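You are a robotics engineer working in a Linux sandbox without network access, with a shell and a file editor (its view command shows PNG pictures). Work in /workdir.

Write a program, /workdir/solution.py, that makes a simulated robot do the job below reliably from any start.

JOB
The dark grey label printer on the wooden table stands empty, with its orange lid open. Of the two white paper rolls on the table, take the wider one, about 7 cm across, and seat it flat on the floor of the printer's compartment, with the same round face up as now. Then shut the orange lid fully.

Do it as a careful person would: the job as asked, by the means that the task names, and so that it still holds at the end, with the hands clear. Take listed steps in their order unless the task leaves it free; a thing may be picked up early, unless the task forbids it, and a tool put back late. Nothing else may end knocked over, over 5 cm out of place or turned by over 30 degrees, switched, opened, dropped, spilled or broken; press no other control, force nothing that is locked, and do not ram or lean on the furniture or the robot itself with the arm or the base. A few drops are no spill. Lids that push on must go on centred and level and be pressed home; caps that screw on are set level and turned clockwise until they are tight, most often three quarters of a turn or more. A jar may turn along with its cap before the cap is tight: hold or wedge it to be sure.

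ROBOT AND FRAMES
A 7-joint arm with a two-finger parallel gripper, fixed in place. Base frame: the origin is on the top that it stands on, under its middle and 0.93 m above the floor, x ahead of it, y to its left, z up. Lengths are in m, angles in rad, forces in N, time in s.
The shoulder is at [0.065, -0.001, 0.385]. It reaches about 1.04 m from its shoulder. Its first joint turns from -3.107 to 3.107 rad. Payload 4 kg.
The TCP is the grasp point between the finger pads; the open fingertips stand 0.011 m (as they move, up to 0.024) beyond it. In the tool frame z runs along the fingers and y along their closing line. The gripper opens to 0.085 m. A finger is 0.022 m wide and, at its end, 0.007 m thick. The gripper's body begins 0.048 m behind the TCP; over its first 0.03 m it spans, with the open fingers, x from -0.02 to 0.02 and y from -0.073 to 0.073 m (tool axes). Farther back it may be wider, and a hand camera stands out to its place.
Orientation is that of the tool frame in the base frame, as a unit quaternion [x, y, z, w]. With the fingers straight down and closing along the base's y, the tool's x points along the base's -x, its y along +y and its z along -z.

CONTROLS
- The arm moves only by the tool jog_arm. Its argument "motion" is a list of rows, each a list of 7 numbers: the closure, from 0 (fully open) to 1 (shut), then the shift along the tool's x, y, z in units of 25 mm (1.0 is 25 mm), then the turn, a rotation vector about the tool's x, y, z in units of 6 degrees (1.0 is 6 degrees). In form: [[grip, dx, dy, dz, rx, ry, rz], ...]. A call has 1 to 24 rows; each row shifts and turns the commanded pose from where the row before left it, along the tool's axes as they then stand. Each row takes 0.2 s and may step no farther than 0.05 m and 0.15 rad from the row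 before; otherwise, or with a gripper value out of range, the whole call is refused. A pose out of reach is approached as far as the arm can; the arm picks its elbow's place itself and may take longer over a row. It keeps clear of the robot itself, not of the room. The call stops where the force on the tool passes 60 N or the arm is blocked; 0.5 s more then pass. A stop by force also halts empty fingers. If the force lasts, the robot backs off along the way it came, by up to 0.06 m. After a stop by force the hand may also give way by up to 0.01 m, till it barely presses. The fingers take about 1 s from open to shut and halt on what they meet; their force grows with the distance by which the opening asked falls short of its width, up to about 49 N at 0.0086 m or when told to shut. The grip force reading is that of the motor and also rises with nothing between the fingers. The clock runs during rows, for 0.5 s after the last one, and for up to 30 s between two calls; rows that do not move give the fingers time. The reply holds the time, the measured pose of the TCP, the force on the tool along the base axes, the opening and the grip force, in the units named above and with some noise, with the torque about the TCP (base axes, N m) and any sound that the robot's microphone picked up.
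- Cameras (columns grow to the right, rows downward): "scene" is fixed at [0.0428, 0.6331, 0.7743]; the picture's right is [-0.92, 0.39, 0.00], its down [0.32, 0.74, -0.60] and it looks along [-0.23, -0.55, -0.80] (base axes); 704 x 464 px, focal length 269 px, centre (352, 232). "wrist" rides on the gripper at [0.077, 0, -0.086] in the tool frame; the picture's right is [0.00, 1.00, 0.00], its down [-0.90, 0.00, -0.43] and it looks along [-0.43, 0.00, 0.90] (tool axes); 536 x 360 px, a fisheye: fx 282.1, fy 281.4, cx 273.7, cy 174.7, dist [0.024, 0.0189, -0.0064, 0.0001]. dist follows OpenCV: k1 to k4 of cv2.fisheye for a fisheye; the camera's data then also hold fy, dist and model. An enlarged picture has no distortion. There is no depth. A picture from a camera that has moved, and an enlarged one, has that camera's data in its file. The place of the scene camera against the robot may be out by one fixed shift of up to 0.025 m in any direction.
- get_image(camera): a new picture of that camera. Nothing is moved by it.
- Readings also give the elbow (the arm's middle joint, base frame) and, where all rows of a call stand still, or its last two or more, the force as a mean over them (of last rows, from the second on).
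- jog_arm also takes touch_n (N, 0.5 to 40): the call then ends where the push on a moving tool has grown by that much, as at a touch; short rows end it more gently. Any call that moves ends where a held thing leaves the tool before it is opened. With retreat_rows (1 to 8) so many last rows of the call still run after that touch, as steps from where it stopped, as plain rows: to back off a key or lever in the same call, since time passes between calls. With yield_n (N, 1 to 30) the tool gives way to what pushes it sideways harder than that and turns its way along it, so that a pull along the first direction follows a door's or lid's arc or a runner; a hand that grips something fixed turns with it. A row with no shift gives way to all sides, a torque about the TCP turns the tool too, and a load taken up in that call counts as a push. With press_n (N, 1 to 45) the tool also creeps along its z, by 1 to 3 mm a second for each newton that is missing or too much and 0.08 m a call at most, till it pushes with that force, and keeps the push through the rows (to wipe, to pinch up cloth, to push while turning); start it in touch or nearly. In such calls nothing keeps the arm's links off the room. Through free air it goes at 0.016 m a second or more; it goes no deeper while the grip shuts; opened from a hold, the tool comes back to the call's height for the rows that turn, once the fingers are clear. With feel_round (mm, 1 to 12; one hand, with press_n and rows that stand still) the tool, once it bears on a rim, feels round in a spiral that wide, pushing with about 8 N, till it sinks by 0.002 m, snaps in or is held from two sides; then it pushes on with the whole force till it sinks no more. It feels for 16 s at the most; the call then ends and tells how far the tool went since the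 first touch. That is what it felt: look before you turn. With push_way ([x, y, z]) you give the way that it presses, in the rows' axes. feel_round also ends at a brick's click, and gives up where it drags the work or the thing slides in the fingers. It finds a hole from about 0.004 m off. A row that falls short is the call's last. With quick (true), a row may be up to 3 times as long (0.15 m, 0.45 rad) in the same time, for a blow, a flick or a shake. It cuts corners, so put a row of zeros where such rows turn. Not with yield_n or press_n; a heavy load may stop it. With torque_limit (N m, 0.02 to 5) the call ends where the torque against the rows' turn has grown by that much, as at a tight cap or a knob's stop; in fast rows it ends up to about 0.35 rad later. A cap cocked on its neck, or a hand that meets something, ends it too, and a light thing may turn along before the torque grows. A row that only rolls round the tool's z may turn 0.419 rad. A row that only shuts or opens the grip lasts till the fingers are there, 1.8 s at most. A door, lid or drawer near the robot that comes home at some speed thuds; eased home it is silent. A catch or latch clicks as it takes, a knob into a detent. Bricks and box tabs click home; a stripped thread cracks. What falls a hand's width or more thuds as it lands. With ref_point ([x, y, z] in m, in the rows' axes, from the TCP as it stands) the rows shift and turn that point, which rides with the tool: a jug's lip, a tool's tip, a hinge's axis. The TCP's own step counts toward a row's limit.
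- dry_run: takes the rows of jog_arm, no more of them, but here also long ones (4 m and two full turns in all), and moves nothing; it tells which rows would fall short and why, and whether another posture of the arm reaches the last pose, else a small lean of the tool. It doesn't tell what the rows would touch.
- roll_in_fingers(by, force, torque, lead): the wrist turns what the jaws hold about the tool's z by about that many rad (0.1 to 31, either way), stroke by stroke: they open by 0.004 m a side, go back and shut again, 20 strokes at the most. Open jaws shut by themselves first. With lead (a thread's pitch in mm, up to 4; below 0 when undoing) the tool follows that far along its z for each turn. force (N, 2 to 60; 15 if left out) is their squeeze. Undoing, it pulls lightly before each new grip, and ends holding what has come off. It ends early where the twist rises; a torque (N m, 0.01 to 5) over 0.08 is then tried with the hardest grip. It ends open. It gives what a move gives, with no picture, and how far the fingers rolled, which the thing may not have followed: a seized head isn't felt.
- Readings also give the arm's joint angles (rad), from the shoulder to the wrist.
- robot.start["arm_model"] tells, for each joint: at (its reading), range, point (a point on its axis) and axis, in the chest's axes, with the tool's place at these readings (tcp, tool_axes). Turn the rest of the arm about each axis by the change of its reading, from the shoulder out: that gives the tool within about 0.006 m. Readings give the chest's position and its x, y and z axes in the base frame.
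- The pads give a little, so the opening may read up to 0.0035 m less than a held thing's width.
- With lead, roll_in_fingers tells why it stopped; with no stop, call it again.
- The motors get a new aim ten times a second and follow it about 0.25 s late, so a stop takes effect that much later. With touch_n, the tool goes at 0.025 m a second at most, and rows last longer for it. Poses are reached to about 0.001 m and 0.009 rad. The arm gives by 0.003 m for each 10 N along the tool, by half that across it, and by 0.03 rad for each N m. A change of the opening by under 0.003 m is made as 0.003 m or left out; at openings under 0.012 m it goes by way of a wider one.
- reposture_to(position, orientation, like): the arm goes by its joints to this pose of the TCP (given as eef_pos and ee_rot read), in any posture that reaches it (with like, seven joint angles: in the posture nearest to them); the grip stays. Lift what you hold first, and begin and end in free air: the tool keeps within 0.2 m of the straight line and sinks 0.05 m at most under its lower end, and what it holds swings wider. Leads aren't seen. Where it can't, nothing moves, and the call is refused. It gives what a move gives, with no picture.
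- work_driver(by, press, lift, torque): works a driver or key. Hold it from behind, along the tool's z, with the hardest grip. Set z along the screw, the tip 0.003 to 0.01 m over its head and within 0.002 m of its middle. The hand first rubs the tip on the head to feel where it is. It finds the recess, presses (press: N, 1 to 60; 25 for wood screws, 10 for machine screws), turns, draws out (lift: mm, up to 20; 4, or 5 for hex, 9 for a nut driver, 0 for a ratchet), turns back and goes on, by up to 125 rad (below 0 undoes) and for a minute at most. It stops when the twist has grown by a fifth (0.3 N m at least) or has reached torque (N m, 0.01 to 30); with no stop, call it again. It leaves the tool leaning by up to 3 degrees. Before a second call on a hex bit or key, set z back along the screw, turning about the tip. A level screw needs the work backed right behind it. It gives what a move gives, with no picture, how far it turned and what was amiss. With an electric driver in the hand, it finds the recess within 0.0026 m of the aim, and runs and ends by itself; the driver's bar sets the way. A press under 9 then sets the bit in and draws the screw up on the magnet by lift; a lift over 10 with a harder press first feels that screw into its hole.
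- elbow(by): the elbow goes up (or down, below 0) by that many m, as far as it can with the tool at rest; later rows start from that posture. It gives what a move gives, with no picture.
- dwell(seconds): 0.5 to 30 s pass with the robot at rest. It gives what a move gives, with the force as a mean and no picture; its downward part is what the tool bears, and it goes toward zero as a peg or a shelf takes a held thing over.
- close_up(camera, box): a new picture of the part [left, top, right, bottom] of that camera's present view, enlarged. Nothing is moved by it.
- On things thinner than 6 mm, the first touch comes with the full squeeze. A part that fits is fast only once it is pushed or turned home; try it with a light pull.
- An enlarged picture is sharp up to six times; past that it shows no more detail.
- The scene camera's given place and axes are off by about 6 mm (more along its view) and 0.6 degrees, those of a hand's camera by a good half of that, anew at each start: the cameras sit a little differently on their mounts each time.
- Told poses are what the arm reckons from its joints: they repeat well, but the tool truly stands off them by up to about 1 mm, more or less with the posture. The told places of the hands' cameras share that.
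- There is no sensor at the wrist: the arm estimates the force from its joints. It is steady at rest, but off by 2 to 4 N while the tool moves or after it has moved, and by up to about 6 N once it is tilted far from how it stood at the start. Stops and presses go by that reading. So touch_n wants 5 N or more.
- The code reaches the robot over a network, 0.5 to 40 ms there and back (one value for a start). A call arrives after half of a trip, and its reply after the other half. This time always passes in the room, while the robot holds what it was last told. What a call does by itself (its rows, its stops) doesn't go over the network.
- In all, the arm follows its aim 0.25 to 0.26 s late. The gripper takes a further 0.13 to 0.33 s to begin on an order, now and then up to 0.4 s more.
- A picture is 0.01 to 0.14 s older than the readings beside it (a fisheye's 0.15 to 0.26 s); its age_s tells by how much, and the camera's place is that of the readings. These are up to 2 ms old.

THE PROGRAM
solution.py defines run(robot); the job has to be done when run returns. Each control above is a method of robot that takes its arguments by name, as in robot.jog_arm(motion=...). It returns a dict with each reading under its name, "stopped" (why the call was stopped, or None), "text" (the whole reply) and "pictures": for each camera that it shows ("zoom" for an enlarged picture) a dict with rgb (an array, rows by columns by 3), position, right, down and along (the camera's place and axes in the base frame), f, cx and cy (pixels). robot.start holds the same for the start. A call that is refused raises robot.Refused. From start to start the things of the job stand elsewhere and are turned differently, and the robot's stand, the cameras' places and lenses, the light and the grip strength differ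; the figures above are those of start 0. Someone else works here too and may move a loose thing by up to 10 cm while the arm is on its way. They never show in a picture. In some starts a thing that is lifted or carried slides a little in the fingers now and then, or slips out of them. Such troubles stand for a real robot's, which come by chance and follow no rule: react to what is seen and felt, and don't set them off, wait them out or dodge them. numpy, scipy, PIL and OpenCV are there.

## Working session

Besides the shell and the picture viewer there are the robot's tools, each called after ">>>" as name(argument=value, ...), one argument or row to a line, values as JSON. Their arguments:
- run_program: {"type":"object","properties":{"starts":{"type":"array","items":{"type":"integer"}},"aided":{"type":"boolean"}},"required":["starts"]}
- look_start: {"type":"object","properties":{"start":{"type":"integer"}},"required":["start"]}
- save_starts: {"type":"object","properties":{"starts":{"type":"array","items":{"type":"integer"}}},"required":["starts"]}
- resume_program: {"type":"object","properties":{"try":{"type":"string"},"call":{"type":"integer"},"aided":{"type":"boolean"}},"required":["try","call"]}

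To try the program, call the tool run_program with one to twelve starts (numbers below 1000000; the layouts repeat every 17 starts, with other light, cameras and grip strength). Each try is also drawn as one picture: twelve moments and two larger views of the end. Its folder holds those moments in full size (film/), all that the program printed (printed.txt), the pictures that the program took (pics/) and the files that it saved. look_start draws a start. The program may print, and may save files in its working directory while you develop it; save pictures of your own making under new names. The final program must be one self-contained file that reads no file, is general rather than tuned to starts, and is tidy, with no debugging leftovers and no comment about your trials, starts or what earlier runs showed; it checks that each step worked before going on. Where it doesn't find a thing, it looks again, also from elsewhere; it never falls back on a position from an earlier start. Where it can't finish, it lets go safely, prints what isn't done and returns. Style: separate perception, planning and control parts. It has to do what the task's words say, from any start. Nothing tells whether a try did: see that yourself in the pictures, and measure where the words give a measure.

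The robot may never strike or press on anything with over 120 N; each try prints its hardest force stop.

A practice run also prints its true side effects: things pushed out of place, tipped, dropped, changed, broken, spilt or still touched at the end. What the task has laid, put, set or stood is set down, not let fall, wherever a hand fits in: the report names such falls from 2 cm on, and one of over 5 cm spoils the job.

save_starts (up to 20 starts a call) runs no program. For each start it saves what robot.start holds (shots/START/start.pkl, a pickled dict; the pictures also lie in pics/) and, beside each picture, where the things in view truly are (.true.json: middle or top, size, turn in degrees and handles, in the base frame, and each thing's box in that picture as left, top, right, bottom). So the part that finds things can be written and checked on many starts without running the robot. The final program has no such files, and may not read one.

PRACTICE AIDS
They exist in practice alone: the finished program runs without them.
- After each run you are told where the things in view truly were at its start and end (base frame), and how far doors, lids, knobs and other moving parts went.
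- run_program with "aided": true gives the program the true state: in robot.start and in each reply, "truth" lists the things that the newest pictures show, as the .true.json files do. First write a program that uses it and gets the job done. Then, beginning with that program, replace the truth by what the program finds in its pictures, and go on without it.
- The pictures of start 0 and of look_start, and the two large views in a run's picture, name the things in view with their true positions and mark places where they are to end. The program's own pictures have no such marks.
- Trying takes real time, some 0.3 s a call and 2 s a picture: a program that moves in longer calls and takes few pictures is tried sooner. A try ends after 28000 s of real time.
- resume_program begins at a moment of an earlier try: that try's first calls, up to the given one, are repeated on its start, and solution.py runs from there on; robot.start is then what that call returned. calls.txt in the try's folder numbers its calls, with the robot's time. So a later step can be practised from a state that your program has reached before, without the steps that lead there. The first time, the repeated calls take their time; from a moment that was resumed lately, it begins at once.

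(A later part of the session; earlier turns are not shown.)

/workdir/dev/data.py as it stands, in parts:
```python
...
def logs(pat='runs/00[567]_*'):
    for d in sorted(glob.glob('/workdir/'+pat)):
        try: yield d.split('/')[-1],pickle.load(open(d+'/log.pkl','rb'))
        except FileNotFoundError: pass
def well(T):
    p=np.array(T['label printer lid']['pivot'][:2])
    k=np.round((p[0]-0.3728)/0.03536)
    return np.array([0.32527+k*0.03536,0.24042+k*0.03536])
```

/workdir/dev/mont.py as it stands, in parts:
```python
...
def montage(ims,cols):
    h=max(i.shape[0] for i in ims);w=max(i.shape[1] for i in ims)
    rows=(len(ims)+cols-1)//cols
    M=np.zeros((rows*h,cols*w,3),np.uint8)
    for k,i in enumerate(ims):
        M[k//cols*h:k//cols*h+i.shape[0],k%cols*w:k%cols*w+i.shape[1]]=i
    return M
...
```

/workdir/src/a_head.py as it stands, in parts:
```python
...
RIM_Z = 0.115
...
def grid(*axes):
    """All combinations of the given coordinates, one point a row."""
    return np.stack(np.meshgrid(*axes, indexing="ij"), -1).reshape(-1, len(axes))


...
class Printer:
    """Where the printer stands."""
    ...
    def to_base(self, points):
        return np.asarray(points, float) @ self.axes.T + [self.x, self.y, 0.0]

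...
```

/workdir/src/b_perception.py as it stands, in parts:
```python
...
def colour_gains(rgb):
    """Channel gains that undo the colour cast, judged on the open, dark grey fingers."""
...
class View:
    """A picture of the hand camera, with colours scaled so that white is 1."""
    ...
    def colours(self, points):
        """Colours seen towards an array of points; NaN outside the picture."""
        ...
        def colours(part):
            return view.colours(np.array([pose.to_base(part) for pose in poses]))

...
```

```bash
cd /workdir && ls && ls src dev runs | head -120 && cat src/a_head.py && cat src/b_perception.py
```

```text
dev
pics
runs
shots
solution.py
src
start0
dev:
a.png
aided1.py
aided2.py
aided3.py
b.png
data.py
explore1.py
io_.py
lib.py
m_scene0.png
m_scene1.png
m_scene2.png
m_wrist0.png
m_wrist1.png
m_wrist2.png
mont.py
t_printer.py

runs:
002_start3
003_start3
004_start1
005_start0
005_start2
005_start7
006_start18
006_start21
006_start22
006_start23
006_start24
006_start25
006_start30
006_start31
007_start18
007_start21
007_start23

src:
a_head.py
b_perception.py
"""Seat the wide label roll in the label printer, then shut the printer's lid.

Lengths are in metres, angles in radians, forces in newtons. The table top is
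the plane z = 0 of the base frame. The printer frame lies on the table under the
middle of the compartment, with x towards the printer's front and z up.
"""
from dataclasses import dataclass

import cv2
import numpy as np
from scipy.ndimage import gaussian_filter1d
from scipy.optimize import least_squares
from scipy.spatial.transform import Rotation

UP = np.array([0.0, 0.0, 1.0])

# The roll.
ROLL_RADIUS = 0.036
ROLL_HEIGHT = 0.052
CORE_RADIUS = 0.013

# The printer, in its own frame.
FLOOR_Z = 0.050
RIM_Z = 0.115
WELL_HALF = 0.055
BODY_HALF = 0.0635
BODY_BACK = -0.064
BUTTON = np.array([0.070, 0.041, 0.122])
BUTTON_RADIUS = 0.0095
HINGE_X, HINGE_Z = -0.067, 0.118
LID_LENGTH = 0.128
LID_THICKNESS = 0.008
LID_UPRIGHT = np.radians(80)
LID_WIDEST = np.radians(100)
TAB_X, TAB_TOP_Z = 0.050, 0.146


class Unfinished(Exception):
    """The job cannot be carried on; the message tells why."""


def wrap(angle):
    return (angle + np.pi) % (2 * np.pi) - np.pi


def bearing(angle):
    """Level unit vector at this angle from the base's x axis."""
    return np.array([np.cos(angle), np.sin(angle), 0.0])


def at_height(point, z):
    return np.array([point[0], point[1], z])


def grid(*axes):
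    """All combinations of the given coordinates, one point a row."""
    return np.stack(np.meshgrid(*axes, indexing="ij"), -1).reshape(-1, len(axes))


@dataclass
class Printer:
    """Where the printer stands."""
    x: float
    y: float
    yaw: float

    @property
    def axes(self):
        return Rotation.from_rotvec(self.yaw * UP).as_matrix()

    def to_base(self, points):
        return np.asarray(points, float) @ self.axes.T + [self.x, self.y, 0.0]

    def to_local(self, points):
        return (np.asarray(points, float) - [self.x, self.y, 0.0]) @ self.axes


def lid_point(angle, along, y=0.0, outward=0.0):
    """A point of the lid in the printer frame, with the lid open by angle."""
    c, s = np.cos(angle), np.sin(angle)
    return np.array([HINGE_X + along * c - outward * s, y, HINGE_Z + along * s + outward * c])


# --------------------------------------------------------------------------
# Perception
# --------------------------------------------------------------------------

FINGER_COLOUR = np.array([1.12, 1.0, 0.88])
MOUNT_SPREAD = np.array([0.004] * 3 + [0.005] * 3)


def colour_gains(rgb):
    """Channel gains that undo the colour cast, judged on the open, dark grey fingers."""
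    rows, cols = rgb.shape[:2]
    band = rgb[int(0.85 * rows):int(0.97 * rows)].astype(float)
    patch = np.hstack([band[:, int(0.09 * cols):int(0.25 * cols)],
                       band[:, int(0.77 * cols):int(0.93 * cols)]]).reshape(-1, 3)
    level = patch.sum(1)
    colour = patch[level <= np.percentile(level, 60)].mean(0) + 1e-6
    return FINGER_COLOUR * colour[1] / colour


class View:
    """A picture of the hand camera, with colours scaled so that white is 1."""

    def __init__(self, picture, gains, mount):
        self.picture = picture
        rgb = picture["rgb"].astype(np.float32) * gains.astype(np.float32)
        white = np.percentile(rgb.reshape(-1, 3), 99.7, axis=0).min()
        self.rgb = np.clip(rgb / max(white, 1.0), 0, 1).astype(np.float32)
        self.position, self.axes = self.placed(mount)

    def placed(self, mount):
        """The camera's place and axes, given the shift and turn of its mount."""
        told = np.column_stack([self.picture[k] for k in ("right", "down", "along")])
        return (self.picture["position"] + told @ mount[:3],
                told @ Rotation.from_rotvec(mount[3:]).as_matrix())

    def rays(self, points):
        """Directions to points, in the camera's axes."""
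        return (points - self.position) @ self.axes

    def colours(self, points):
        """Colours seen towards an array of points; NaN outside the picture."""
        pic = self.picture
        x, y, z = np.moveaxis(self.rays(points), -1, 0)
        off_axis = np.maximum(np.hypot(x, y), 1e-9)
        angle = np.arctan2(off_axis, z)
        if pic.get("model") == "fisheye":
            spread = angle * np.polyval([*pic["dist"][::-1], 1.0], angle ** 2)
        else:
            spread = np.tan(angle)
        u = pic["cx"] + pic["f"] * x * spread / off_axis
        v = pic["cy"] + pic.get("fy", pic["f"]) * y * spread / off_axis
        u = np.where(angle < 1.3, u, -10.0)
        u, v = (np.atleast_2d(a).astype(np.float32) for a in (u, v))
        seen = cv2.remap(self.rgb, u, v, cv2.INTER_LINEAR, borderValue=(np.nan,) * 3)
        return seen.reshape(points.shape)

    def plan(self, centre, half, cell):
        """The level square round centre, as seen from above: its points and their colours."""
        steps = np.arange(-round(half / cell), round(half / cell) + 1) * cell
        points = centre + grid(steps, steps, [0.0]).reshape(len(steps), len(steps), 3)
        return points, self.colours(points)

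    def whole_plan(self, z):
        """All that the camera sees well of the level z."""
        reach = min(1.7 * (self.position[2] - z), 0.7)
        return self.plan(at_height(self.position, z), max(reach, 0.2), 0.002)


def warmth(rgb):
    """Near 0 for white and grey, higher for card, wood and orange."""
    return (rgb[..., 0] - rgb[..., 2]) / (rgb[..., 0] + rgb[..., 2] + 0.15)


def greenness(rgb):
    return np.nan_to_num(rgb[..., 1] - np.maximum(rgb[..., 0], rgb[..., 2]))


def ramp(value, zero, one):
    return np.clip((value - zero) / (one - zero), 0, 1)


def greyness(rgb):
    return ramp(np.abs(warmth(rgb)), 0.22, 0.10) * ramp(rgb.min(-1), 0.95, 0.75)


def orangeness(rgb):
    return ramp((rgb[..., 0] - rgb[..., 1]) / (rgb[..., 0] + 0.1), 0.12, 0.36) * ramp(rgb[..., 0], 0.2, 0.35)


def seen_mean(values, least=0.5):
    """Mean over the last axis of what lies in the picture; 0 where too little does."""
    seen = np.isfinite(values)
    return np.nansum(values, -1) / np.maximum(seen.sum(-1), least * values.shape[-1])


def green_spots(points, rgb):
    """Middles of the green patches in a plan that are about as large as the print button."""
    cell = np.linalg.norm(points[0, 1] - points[0, 0])
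    count, labels = cv2.connectedComponents((greenness(rgb) > 0.07).astype(np.uint8))
    sizes = np.bincount(labels.ravel()) * cell ** 2 / (np.pi * BUTTON_RADIUS ** 2)
    return [points[labels == k].mean(0) for k in range(1, count) if 0.25 < sizes[k] < 3.0]


def find_printer(view):
    """Rough pose of the printer: a green button on a grey body with an orange lid. None if unseen."""
    top = grid(np.linspace(-0.05, 0.08, 9), np.linspace(-0.055, 0.055, 9), [RIM_Z])
    beside = grid(np.linspace(-0.05, 0.08, 9), [-0.08, 0.08], [RIM_Z])
    lid = np.array([lid_point(LID_UPRIGHT, along, y)
                    for along, y in grid(np.linspace(0.015, 0.115, 6), np.linspace(-0.055, 0.055, 7))])
    best, best_score = None, 1.15
    for spot in green_spots(*view.whole_plan(BUTTON[2])):
        poses = [Printer(*Printer(spot[0], spot[1], yaw).to_base(-BUTTON)[:2], yaw)
                 for yaw in np.radians(np.arange(-180, 180, 2))]

        def colours(part):
            return view.colours(np.array([pose.to_base(part) for pose in poses]))

        score = (seen_mean(greyness(colours(top)), 0.8) + seen_mean(orangeness(colours(lid)))
                 - 0.4 * seen_mean(greyness(colours(beside))))
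        score = gaussian_filter1d(score, 1.0, mode="wrap")
        if score.max() > best_score:
            best, best_score = poses[score.argmax()], score.max()
    return best


def step_places(profiles, steps, least):
    """Where each row of profiles rises most steeply, and which rows rise by at least least."""
    slope = gaussian_filter1d(np.nan_to_num(profiles), 2.0, axis=1, order=1, mode="nearest")
    peak = np.clip(slope.argmax(1), 2, len(steps) - 3)
    rows = np.arange(len(profiles))
    before, top, after = (slope[rows, peak + k] for k in (-1, 0, 1))
    shift = np.clip(0.5 * (after - before) / np.maximum(2 * top - before - after, 1e-9), -1, 1)
    rise = (profiles[rows, np.minimum(peak + 5, len(steps) - 1)] - profiles[rows, np.maximum(peak - 5, 0)])
    good = (peak == slope.argmax(1)) & (rise > least) & np.isfinite(profiles).all(1)
    return steps[peak] + shift * (steps[1] - steps[0]), good


@dataclass
class Marks:
    """Places on the printer and the rays along which a view shows them.

    Each counts only along its normal, for an edge tells nothing along its length.
    """
    view: View
    rays: np.ndarray
    places: np.ndarray
    normals: np.ndarray

    def misses(self, printer, position, axes):
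        rays = self.rays @ axes.T
        hits = position + rays * ((self.places[:, 2] - position[2]) / rays[:, 2])[:, None]
        return np.sum((printer.to_local(hits) - self.places) * self.normals, 1)


def button_middle(view, near):
    points, rgb = view.plan(near, 0.022, 0.0004)
    green = cv2.GaussianBlur(greenness(rgb), (0, 0), 1.0)
    mask = (green > max(0.5 * green.max(), 0.05)).astype(np.uint8)
    if not mask.any():
        return None
    cv2.fillConvexPoly(mask, cv2.convexHull(cv2.findNonZero(mask)), 1)
    size = mask.sum() * 0.0004 ** 2 / (np.pi * BUTTON_RADIUS ** 2)
    return points[mask > 0].mean(0) if 0.6 < size < 1.6 else None


def printer_marks(view, printer, search, rearmost):
    """The button and the rim's outer edges ahead of x = rearmost, sought near their expected places."""
    button = button_middle(view, printer.to_base(BUTTON))
    if button is None:
        return None
    lengths = np.linspace(max(rearmost, -0.055), 0.083, 24)
    edges = [(grid(lengths, [side * BODY_HALF], [RIM_Z]), [0, side, 0]) for side in (-1, 1)]
    if rearmost <= BODY_BACK:
        edges.append((grid([BODY_BACK], np.linspace(-0.048, 0.048, 12), [RIM_Z]), [-1, 0, 0]))
    seen, places, normals = [np.tile(button, (12, 1))], [np.tile(BUTTON, (12, 1))], [np.tile(np.eye(3)[:2], (6, 1))]
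    steps = np.arange(-search, search, 0.0003)
    for edge, normal in edges:
        normal = np.array(normal, float)
        red = view.colours(printer.to_base(edge[:, None] + steps[:, None] * normal))[..., 0]
        offsets, good = step_places(red, steps, 0.12)
        if good.mean() < 0.3 and normal[1]:
            return None
        seen.append(printer.to_base(edge + offsets[:, None] * normal)[good])
        places.append(edge[good])
        normals.append(np.tile(normal, (good.sum(), 1)))
    return Marks(view, view.rays(np.vstack(seen)), np.vstack(places), np.vstack(normals))


def robust_fit(misses, start):
    """Fit that shrugs off stray points. misses returns distances in metres."""
    for scale in (0.003, 0.0006):
        start = least_squares(misses, start, loss="cauchy", f_scale=scale, x_scale=0.001).x
    return start


def fit_printer(view, printer, rearmost=BODY_BACK):
    """Exact pose of the printer from a view over it and a rough pose. None if it does not fit."""
    for search in (0.014, 0.004):
        marks = printer_marks(view, printer, search, rearmost)
        if marks is None:
            return None
        printer = Printer(*robust_fit(lambda q: marks.misses(Printer(*q), view.position, view.axes),
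                                      [printer.x, printer.y, printer.yaw]))
    miss = np.median(np.abs(marks.misses(printer, view.position, view.axes)))
    return printer if miss < 0.0035 else None


def fit_mount(views, printers):
    """The shift and turn of the camera's mount that make views at several headings agree.

    printers holds the pose fitted to each view alone. Returns the mount and the
    printer's pose, or None if they cannot be made to agree.
    """
    marks = [printer_marks(view, printer, 0.005, BODY_BACK) for view, printer in zip(views, printers)]
    if any(m is None for m in marks):
        return None

    def misses(q):
        return np.concatenate([m.misses(Printer(*q[:3]), *m.view.placed(q[3:])) for m in marks])

    last = printers[-1]
    q = robust_fit(lambda q: np.concatenate([misses(q)] + [0.0003 * q[3:] / MOUNT_SPREAD] * 8),
                   [last.x, last.y, last.yaw, 0, 0, 0, 0, 0, 0])
    if np.percentile(np.abs(misses(q)), 80) > 0.0012 or np.abs(q[3:] / MOUNT_SPREAD).max() > 4:
        return None
    return q[3:], Printer(*q[:3])


def fit_circle(view, centre, radius, search, feature, least):
    """The level circle near the given one at which feature rises outwards: (centre, radius) or None."""
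    spokes = np.array([bearing(a) for a in np.linspace(0, 2 * np.pi, 60, endpoint=False)])
    for span in (search, 0.5 * search):
        steps = np.linspace(radius - span, radius + span, 2 * round(span / 0.0003))
        radii, good = step_places(feature(view.colours(centre + spokes[:, None] * steps[:, None])), steps, least)
        if good.mean() < 0.5:
            return None
        rim = (centre + spokes * radii[:, None])[good, :2]

        def misses(q):
            return np.linalg.norm(rim - q[:2], axis=1) - q[2]

        q = robust_fit(misses, [centre[0], centre[1], radius])
        centre, radius = at_height(q, centre[2]), q[2]
        if radius < 0.5 * search:
            return None
    distance = np.linalg.norm(centre - view.position)
    return (centre, radius) if np.sum(np.abs(misses(q)) < 0.004 * distance + 0.0004) >= 36 else None


@dataclass
class Roll:
    """The roll's upper face as a view shows it on an assumed level."""
    eye: np.ndarray
    seen: np.ndarray
    scale: float

    def on_level(self, z):
        """The face's middle if it lies at height z."""
        return self.eye + (self.seen - self.eye) * (z - self.eye[2]) / (self.seen[2] - self.eye[2])

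    @property
    def by_size(self):
        """The face's middle, with the distance judged by how large it looks."""
        return self.eye + (self.seen - self.eye) / self.scale


def paperness(rgb):
    return ramp(warmth(rgb), 0.20, 0.08) * ramp(rgb[..., 2], 0.12, 0.30)


def find_roll(view, top_z, near=None, within=0.0):
    """The roll lying flat, its upper face near top_z: a card core inside a wide white ring."""
    points, rgb = view.whole_plan(top_z) if near is None else view.plan(at_height(near, top_z), within + 0.04, 0.002)
    paper, warm = np.nan_to_num(paperness(rgb)), np.nan_to_num(warmth(rgb))
    x, y = np.meshgrid(*[np.arange(-16, 17) * 0.002] * 2)
    radius, sector = np.hypot(x, y), np.floor(np.arctan2(y, x) / (np.pi / 4)) % 8

    def mean(image, mask):
        return cv2.filter2D(image, -1, (mask / mask.sum()).astype(np.float32), borderType=cv2.BORDER_CONSTANT)

    ring = (radius > 0.019) & (radius < 0.031)
    sectors = np.sort([mean(paper, ring & (sector == k)) for k in range(8)], axis=0)
    contrast = mean(warm, radius < 0.010) - mean(warm, ring)
    score = sectors[:3].mean(0) * np.minimum(contrast, 0.3)
    for _ in range(4):
        best = np.unravel_index(score.argmax(), score.shape)
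        if score[best] < 0.04:
            break
        core = fit_circle(view, points[best], CORE_RADIUS, 0.008, lambda c: -warmth(c), 0.25 * contrast[best])
        if core is not None and 0.7 < core[1] / CORE_RADIUS < 1.7:
            return Roll(view.position, core[0], core[1] / CORE_RADIUS)
        score[np.linalg.norm(points - points[best], axis=-1) < 0.02] = 0
    return None
```

```bash
cd /workdir && cat dev/t_printer.py dev/data.py dev/io_.py dev/mont.py && cat dev/aided3.py
```

```text
import sys,time;sys.path.insert(0,'/workdir/dev')
from data import *
exec(open('/workdir/src/a_head.py').read()+open('/workdir/src/b_perception.py').read())
np.set_printoptions(precision=1,suppress=True,linewidth=200)
def err(p,T):
    if p is None: return 'None'
    t=Printer(*well(T),np.radians(135)); d=t.to_local([p.x,p.y,0])*1000
    return '(%.1f %.1f %.1f)'%(d[0],d[1],np.degrees(wrap(p.yaw-t.yaw)))
mounts={}
for n,L in logs('runs/00[56]_*'):
    g=colour_gains(L[0][1]['rgb']);Z=np.zeros(6)
    out=[]
    V=[];P=[]
    for e in L:
        if e[0] in('start','survey') or e[0].startswith('cal'):
            v=View(e[1],g,Z);p=find_printer(v);s=e[0]+' '+err(p,e[2])
            if e[0].startswith('cal') and p:
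                p=fit_printer(v,p);s+='>'+err(p,e[2]);V.append(v);P.append(p)
            out.append(s)
    print(n,' '.join(out))
    r=fit_mount(V,P)
    if r is None: print('   FAIL');continue
    m,p=r;mounts[n]=m
    out=[]
    for e in L:
        if e[0] in('over','seated','seated_high','lost'):
            out.append(e[0]+err(fit_printer(View(e[1],g,m),p,0.0 if e[0]=='over' else BODY_BACK),e[2]))
    print('    mount',m*1000,err(p,L[2][2]),*out)
pickle.dump(mounts,open('/workdir/dev/mounts.pkl','wb'))
import pickle,glob,numpy as np
def logs(pat='runs/00[567]_*'):
    for d in sorted(glob.glob('/workdir/'+pat)):
        try: yield d.split('/')[-1],pickle.load(open(d+'/log.pkl','rb'))
        except FileNotFoundError: pass
def well(T):
    p=np.array(T['label printer lid']['pivot'][:2])
    k=np.round((p[0]-0.3728)/0.03536)
    return np.array([0.32527+k*0.03536,0.24042+k*0.03536])
import json,cv2,numpy as np,sys
sys.path.insert(0,'/workdir/dev')
from lib import project
from mont import montage
def load(path):
    p=json.load(open(path+'.json'))
    for k in ('position','right','down','along','dist'):
        if k in p: p[k]=np.array(p[k],float)
    p['rgb']=cv2.imread(path+'.png')[:,:,::-1].copy()
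    return p
def rect(p,O,U,V,ur,vr,res,grid=0.01,gamma=1):
    u=np.arange(ur[0],ur[1],res);v=np.arange(vr[0],vr[1],res)
    P=O+u[None,:,None]*U+v[:,None,None]*V
    q=project(p,P).astype(np.float32)
    im=cv2.remap(p['rgb'],q[...,0],q[...,1],cv2.INTER_CUBIC)[:,:,::-1].copy()
    im=(255*(im/255.)**gamma).astype(np.uint8)
    if grid:
        ov=im.copy()
        for g in np.arange(np.ceil(ur[0]/grid),ur[1]/grid):
            x=int(round((g*grid-ur[0])/res));cv2.line(ov,(x,0),(x,im.shape[0]),(255,255,0) if g%5 else (0,0,255),1);cv2.putText(im,str(int(g)),(x,12),0,.35,(255,0,0),1)
        for g in np.arange(np.ceil(vr[0]/grid),vr[1]/grid):
            y=int(round((g*grid-vr[0])/res));cv2.line(ov,(0,y),(im.shape[1],y),(255,255,0) if g%5 else (0,0,255),1);cv2.putText(im,str(int(g)),(0,y),0,.35,(255,0,0),1)
        im=cv2.addWeighted(im,.75,ov,.25,0)
    return im
import cv2,numpy as np,sys
def montage(ims,cols):
    h=max(i.shape[0] for i in ims);w=max(i.shape[1] for i in ims)
    rows=(len(ims)+cols-1)//cols
    M=np.zeros((rows*h,cols*w,3),np.uint8)
    for k,i in enumerate(ims):
        M[k//cols*h:k//cols*h+i.shape[0],k%cols*w:k%cols*w+i.shape[1]]=i
    return M
if __name__=='__main__':
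  for cam in ['scene','wrist']:
    ims=[]
    for s in range(17):
        i=cv2.imread(f'shots/{s}/pics/000_{cam}.png');cv2.putText(i,str(s),(5,25),0,0.9,(0,0,255),2);ims.append(i)
    for k in range(3):
        cv2.imwrite(f'dev/m_{cam}{k}.png',montage(ims[6*k:6*k+6],2 if cam=='scene' else 3))
import numpy as np, cv2, pickle
from scipy.spatial.transform import Rotation
UP=np.array([0,0,1.])
def attitude(heading, lean=0.0):
    x=np.array([np.cos(heading),np.sin(heading),0.0])
    return np.column_stack([x,np.cross(-UP,x),-UP])@Rotation.from_rotvec([0,-lean,0]).as_matrix()
class Arm:
    def __init__(s,robot):
        s.robot=robot; s.state=robot.start; s.closure=0.0; s.aim=s.pose
    @property
    def pose(s): return np.array(s.state['eef_pos'],float),Rotation.from_quat(s.state['ee_rot']).as_matrix()
    def follow(s,poses,step=0.03,turn=0.1,rest=0,**opt):
        rows=[];p0,R0=s.aim
        for p1,R1 in poses:
            rv=Rotation.from_matrix(R0.T@R1).as_rotvec()
            n=int(max(1,np.ceil(np.linalg.norm(p1-p0)/step),np.ceil(np.linalg.norm(rv)/turn)))
            for k in range(n):
                R=R0@Rotation.from_rotvec(rv*k/n).as_matrix()
                rows.append([s.closure,*(R.T@(p1-p0)/n/0.025),*(rv/n/np.radians(6))])
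            p0,R0=p1,R1
        rows+=[[s.closure,0,0,0,0,0,0]]*rest
        rows=np.array(rows).tolist()
        for k in range(0,len(rows),24):
            s.state=s.robot.jog_arm(motion=rows[k:k+24],**opt)
            if s.state['stopped']: break
        p,R=s.pose
        st=s.state
        print('t',st['clock'],'to',np.round(p0,4),'err',np.round((p-p0)*1000,1),np.round(Rotation.from_matrix(R0.T@R).as_rotvec(),3),'F',st['ft_force'],'w',st['gripper_width'],st['gripper_force'],st['joint angles'],st['stopped'],st.get('heard'))
        s.aim=s.pose if s.state['stopped'] else (p0,R0)
        return not s.state['stopped']
    def move(s,p,R=None,**k): return s.follow([(np.array(p,float),s.aim[1] if R is None else R)],**k)
    def open_to(s,w):
        s.closure=float(np.clip(1-w/0.085,0,1)); s.state=s.robot.jog_arm(motion=[[s.closure,0,0,0,0,0,0]]); print('grip',w,s.state['gripper_width'],s.state['gripper_force'],s.state['ft_force'])
def run(robot):
    log=[]
    try: job(robot,log)
    finally: pickle.dump(log,open('log.pkl','wb'))
    print('\n'*1500)
def job(robot,log):
    A=Arm(robot); T={}
    def look(tag):
        r=robot.get_image(camera='wrist')
        for t in r['truth']: T[t['name']]=t
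        log.append((tag,r['pictures']['wrist'],dict(T),A.pose,A.state['gripper_width']))
        q=T['label roll']; print('   ',tag,'roll',q['centre'],q['tilt'],'rel',np.round((np.array(q['centre'])-A.pose[0])*1000),'lid',T['label printer lid']['now'])
    for t in robot.start['truth']: T[t['name']]=t
    log.append(('start',robot.start['pictures']['wrist'],dict(T),A.pose,0.085))
    h=np.radians(135);X=np.array([np.cos(h),np.sin(h),0]);Y=np.cross(UP,X)
    def frame(x,y,z):
        return np.array(T['label printer lid']['pivot'])*[1,1,0]+X*(x+0.067)+Y*y+UP*z
    p=A.pose[0];az=np.arctan2(p[1],p[0]);az=np.radians(30)*np.round(az/np.radians(30))
    A.state=robot.reposture_to(position=[.48*np.cos(az),.48*np.sin(az),.45],orientation=Rotation.from_matrix(attitude(az+np.pi/2)).as_quat().tolist(),like=[az,0.3,0,1.5,0,1.3,np.pi/2]); A.aim=A.pose
    print('repost',A.state['clock'],A.pose[0],A.state['joint angles'],A.state['stopped']); look('survey')
    if az<0.3:
        az=np.radians(30);A.move([.48*np.cos(az),.48*np.sin(az),.45],attitude(az+np.pi/2),rest=1,step=0.04,turn=0.14); look('survey')
    for d in (50,-50,0):
        A.move(frame(0.02,0,0.29),attitude(h+np.radians(d)),rest=2,step=0.04,turn=0.14); look('cal%d'%d)
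    lean=np.radians(12)
    roll=lambda: np.array(T['label roll']['centre'])*[1,1,0]
    def gh():
        y=abs((roll()-frame(0,0,0))@Y)
        return h+(0 if y>0.17 else np.radians(-70))
    A.move(roll()+UP*0.29,attitude(gh(),lean)); 
    A.move(roll()+UP*0.17,rest=2); look('roll_high')
    for k in range(4):
        r0=roll(); A.move(r0+UP*0.09,attitude(gh(),lean),rest=2,step=0.02); look('roll_low')
        if np.linalg.norm(roll()-r0)<0.002: break
    A.move(roll()+UP*0.048,step=0.008,rest=1,touch_n=7); look('roll_at')
    A.open_to(0.062); look('gripped')
    A.move(A.aim[0]*[1,1,0]+UP*0.2,step=0.02,rest=1); look('lifted')
    Rp=attitude(h,lean)
    A.follow([(frame(0.015,-0.18,0.2),Rp),(frame(0.015,0,0.2),Rp),(frame(0,0,0.2),Rp)],step=0.025,rest=2); look('over')
    if A.state['gripper_width']<0.066:
        A.open_to(0.085);A.move(frame(0.01,-0.1,0.29),rest=2); look('lost'); return
    A.move(frame(0,0,0.125),step=0.005,touch_n=7); look('inside')
    A.move(frame(0,0,0.094),step=0.002,touch_n=6)
    A.open_to(0.078); look('released')
    A.move(frame(0,0,0.2),step=0.01,rest=2); look('seated')
    Rd=attitude(h)
    A.move(frame(0.01,0,0.29),Rd,rest=2); look('seated_high')
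    A.open_to(0.072)
    def tip(a,along=0.105,n=0.008):
        a=np.radians(a)
        return frame(-0.067+np.cos(a)*along-np.sin(a)*n-0.011,0,0.118+np.sin(a)*along+np.cos(a)*n+0.014)
    p=tip(80,n=0.025)
    A.follow([(p*[1,1,0]+UP*0.29,Rd),(p,Rd)],step=0.02)
    A.follow([(tip(a),Rd) for a in np.arange(80,5,-4.)],step=0.02)
    A.move(frame(0.05,0,0.2),step=0.02); A.open_to(0.0); look('ajar')
    A.move(frame(0.05,0,0.15),step=0.003,touch_n=6)
    for k in range(20):
        A.move(A.aim[0]-UP*0.0015)
        if 'click' in A.state['text'] or A.state['ft_force'][2]>45: break
    pass
    A.move(A.aim[0]-UP*0.0015)
    A.move(frame(0.05,0,0.2),step=0.02,rest=2); look('shut_near'); A.open_to(0.085)
    A.move(frame(0.01,0,0.29),rest=2); look('shut')
```

```bash
cd /workdir && cat > dev/t_dbg.py <<'E'
import sys,time;sys.path.insert(0,'/workdir/dev')
from data import *
from mont import montage
exec(open('/workdir/src/a_head.py').read()+open('/workdir/src/b_perception.py').read())
np.set_printoptions(precision=4,suppress=True,linewidth=200)
ims=[]
for n,L in list(logs('runs/006_start31'))+list(logs('runs/005_start7'))+list(logs('runs/006_start23')):
    g=colour_gains(L[0][1]['rgb']);print(n,g)
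    for e in L:
        if e[0].startswith('cal') or e[0]=='over':
            told=np.column_stack([e[1][k] for k in ('right','down','along')]);print(e[0],np.abs(told.T@told-np.eye(3)).max(),e[1]['position'],e[1]['right'],e[1].get('age_s'))
            v=View(e[1],g,np.zeros(6))
            t=Printer(*well(e[2]),np.radians(135))
            P=t.to_base(grid(np.arange(-.1,.12,.0005),np.arange(-.1,.1,.0005),[RIM_Z])).reshape(440,400,3)
            im=np.nan_to_num(v.colours(P))[::-1,::-1,::-1]
            ims.append((im*255).astype(np.uint8))
    if len(ims)%4: ims.append(ims[-1]*0)
cv2.imwrite('/workdir/dev/a.png',montage(ims,4))
E
python dev/t_dbg.py
```

```text
006_start31 [1.5887 1.     0.7584]
cal50 0.00010303000000000268 [0.2352 0.2474 0.3764] [-0.0863  0.9963 -0.0016] 0.248
cal-50 0.00010722000000007448 [0.3186 0.3312 0.3762] [ 0.9965 -0.0834 -0.0057] 0.229
cal0 0.00013784999999999492 [0.2578 0.3083 0.3764] [ 0.7052  0.709  -0.0037] 0.245
over 0.00012301000000003448 [0.2597 0.3054 0.2692] [ 0.7048  0.7094 -0.0002] 0.236
005_start7 [1.0376 1.     0.9942]
cal50 8.503000000004146e-05 [0.2353 0.2487 0.3758] [-0.0868  0.9962 -0.0003] 0.233
cal-50 0.00014745999999998816 [0.3195 0.3315 0.376 ] [ 0.9958 -0.0913 -0.0056] 0.237
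cal0 0.000181980000000026 [0.2581 0.3094 0.3768] [ 0.7111  0.7031 -0.0023] 0.235
over 0.00010988000000000539 [0.3522 0.1084 0.469 ] [-0.2005  0.9646  0.1711] 0.243
006_start23 [1.0411 1.     0.9601]
cal50 0.00010442999999999617 [0.235  0.2475 0.3763] [-0.084   0.9965  0.0002] 0.229
cal-50 9.82599999999993e-05 [0.3176 0.3307 0.376 ] [ 0.9959 -0.09    0.0021] 0.237
cal0 0.00014767999999998338 [0.2568 0.3086 0.3753] [0.709  0.7053 0.0016] 0.214
over 0.00011205000000003018 [0.2604 0.3054 0.2685] [ 0.7115  0.7027 -0.    ] 0.226
```

View /workdir/dev/a.png

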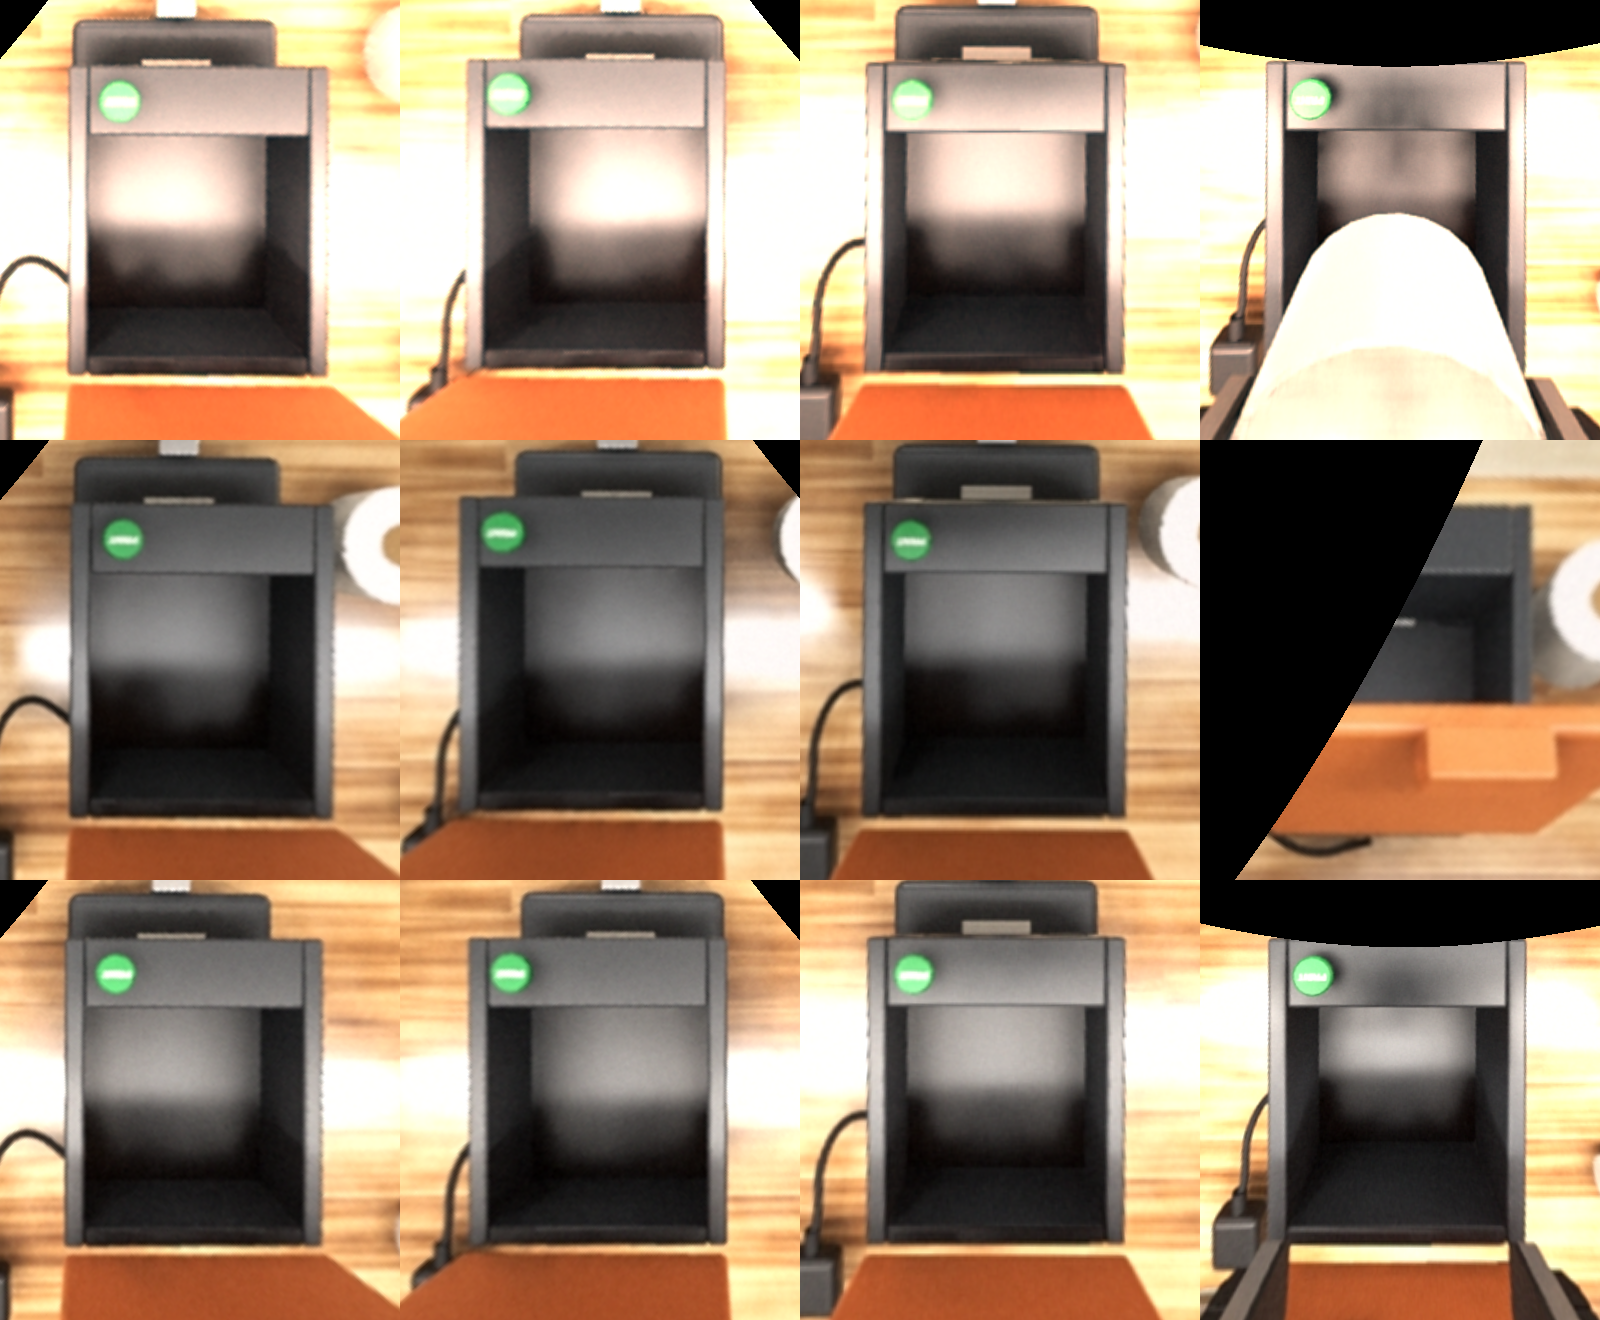

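```bash
cd /workdir && cat > dev/t_dbg2.py <<'E'
import sys,time;sys.path.insert(0,'/workdir/dev')
from data import *
from mont import montage
exec(open('/workdir/src/a_head.py').read()+open('/workdir/src/b_perception.py').read())
np.set_printoptions(precision=2,suppress=True,linewidth=200)
ims=[]
for n,L in list(logs('runs/006_start31')):
    for e in L:
        print(e[0],colour_gains(e[1]['rgb']),np.percentile(e[1]['rgb'].reshape(-1,3),[50,90,99.7],axis=0).tolist())
        ims.append(e[1]['rgb'][:,:,::-1])
cv2.imwrite('/workdir/dev/a.png',montage(ims[:12],3))
for n,L in logs():
    print(n,[np.round(colour_gains(e[1]['rgb'])[[0,2]],2).tolist() for e in L[:6]])
E
python dev/t_dbg2.py
```

```text
start [1.59 1.   0.76] [[186.0, 216.0, 203.0], [222.0, 255.0, 255.0], [234.0, 255.0, 255.0]]
survey [1.61 1.   0.75] [[172.0, 194.0, 176.0], [209.0, 255.0, 255.0], [221.0, 255.0, 255.0]]
cal50 [1.55 1.   0.77] [[184.0, 201.0, 178.0], [225.0, 255.0, 255.0], [235.0, 255.0, 255.0]]
cal-50 [1.51 1.   0.77] [[184.0, 198.0, 180.0], [242.0, 255.0, 255.0], [250.0, 255.0, 255.0]]
cal0 [1.56 1.   0.76] [[151.0, 163.0, 139.0], [203.0, 252.0, 252.0], [215.0, 255.0, 255.0]]
roll_high [1.55 1.   0.78] [[178.0, 189.0, 163.0], [209.0, 255.0, 255.0], [219.0, 255.0, 255.0]]
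roll_low [1.53 1.   0.78] [[193.0, 206.0, 176.0], [225.0, 255.0, 255.0], [236.0, 255.0, 255.0]]
roll_at [1.51 1.   0.79] [[185.0, 203.0, 173.0], [228.0, 255.0, 255.0], [241.0, 255.0, 255.0]]
gripped [1.51 1.   0.78] [[194.0, 213.0, 182.0], [239.0, 255.0, 255.0], [254.0, 255.0, 255.0]]
lifted [1.55 1.   0.77] [[189.0, 205.0, 179.0], [223.0, 255.0, 255.0], [234.0, 255.0, 255.0]]
over [1.51 1.   0.77] [[149.0, 174.0, 157.0], [220.0, 255.0, 254.0], [234.0, 255.0, 255.0]]
inside [1.5  1.   0.77] [[113.0, 151.0, 154.0], [208.0, 242.0, 236.0], [227.0, 255.0, 255.0]]
released [1.57 1.   0.75] [[95.0, 132.0, 144.0], [198.0, 229.0, 232.0], [229.0, 255.0, 255.0]]
seated [1.51 1.   0.78] [[140.0, 132.0, 134.0], [231.0, 255.0, 254.0], [242.0, 255.0, 255.0]]
seated_high [1.56 1.   0.76] [[160.0, 167.0, 141.0], [209.0, 254.0, 254.0], [220.0, 255.0, 255.0]]
ajar [1.47 1.   0.77] [[163.0, 173.0, 147.0], [201.0, 240.0, 233.0], [213.0, 255.0, 255.0]]
shut_near [1.46 1.   0.77] [[171.0, 182.0, 155.0], [207.0, 250.0, 244.0], [218.0, 255.0, 255.0]]
shut [1.55 1.   0.77] [[181.0, 189.0, 157.0], [212.0, 255.0, 254.0], [222.0, 255.0, 255.0]]
005_start0 [[1.01, 1.01], [1.02, 0.99], [0.98, 1.04], [1.0, 1.01], [1.01, 1.02], [0.94, 1.07]]
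005_start2 [[0.96, 0.99], [0.97, 0.98], [0.97, 1.01], [0.95, 1.01], [0.99, 0.98], [0.97, 1.01]]
005_start7 [[1.04, 0.99], [1.02, 1.02], [1.03, 1.02], [1.02, 1.04], [1.04, 1.03], [1.04, 1.04]]
006_start18 [[0.91, 1.13], [0.91, 1.14], [0.89, 1.14], [0.88, 1.14], [0.89, 1.15], [0.86, 1.2]]
006_start21 [[1.09, 0.98], [1.08, 0.97], [1.09, 0.99], [1.07, 1.0], [1.08, 1.0], [1.08, 0.99]]
006_start22 [[0.94, 1.04], [0.94, 1.04], [0.92, 1.08], [0.94, 1.05], [0.96, 1.03], [0.92, 1.07]]
006_start23 [[1.04, 0.96], [1.05, 0.96], [1.01, 0.97], [1.0, 0.98], [1.02, 0.97], [1.02, 0.98]]
006_start24 [[1.01, 1.02], [1.03, 0.99], [1.0, 1.05], [1.03, 0.99], [1.03, 1.01], [0.94, 1.02]]
006_start25 [[0.98, 1.08], [0.96, 1.1], [0.93, 1.14], [0.94, 1.13], [0.95, 1.12], [0.94, 1.14]]
006_start30 [[0.98, 0.98], [0.99, 0.98], [0.97, 0.99], [0.98, 1.0], [1.0, 0.97], [0.95, 1.03]]
006_start31 [[1.59, 0.76], [1.61, 0.75], [1.55, 0.77], [1.51, 0.77], [1.56, 0.76], [1.55, 0.78]]
007_start18 [[0.87, 1.19], [0.82, 1.23], [0.8, 1.26], [0.81, 1.21], [0.82, 1.25], [0.82, 1.24]]
007_start21 [[1.07, 1.0], [1.05, 1.03], [1.01, 1.02], [1.07, 1.0], [1.03, 1.01], [1.05, 1.02]]
007_start23 [[1.02, 0.98], [1.02, 0.98], [1.0, 0.99], [1.03, 0.97], [1.03, 0.97], [1.02, 0.98]]
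```

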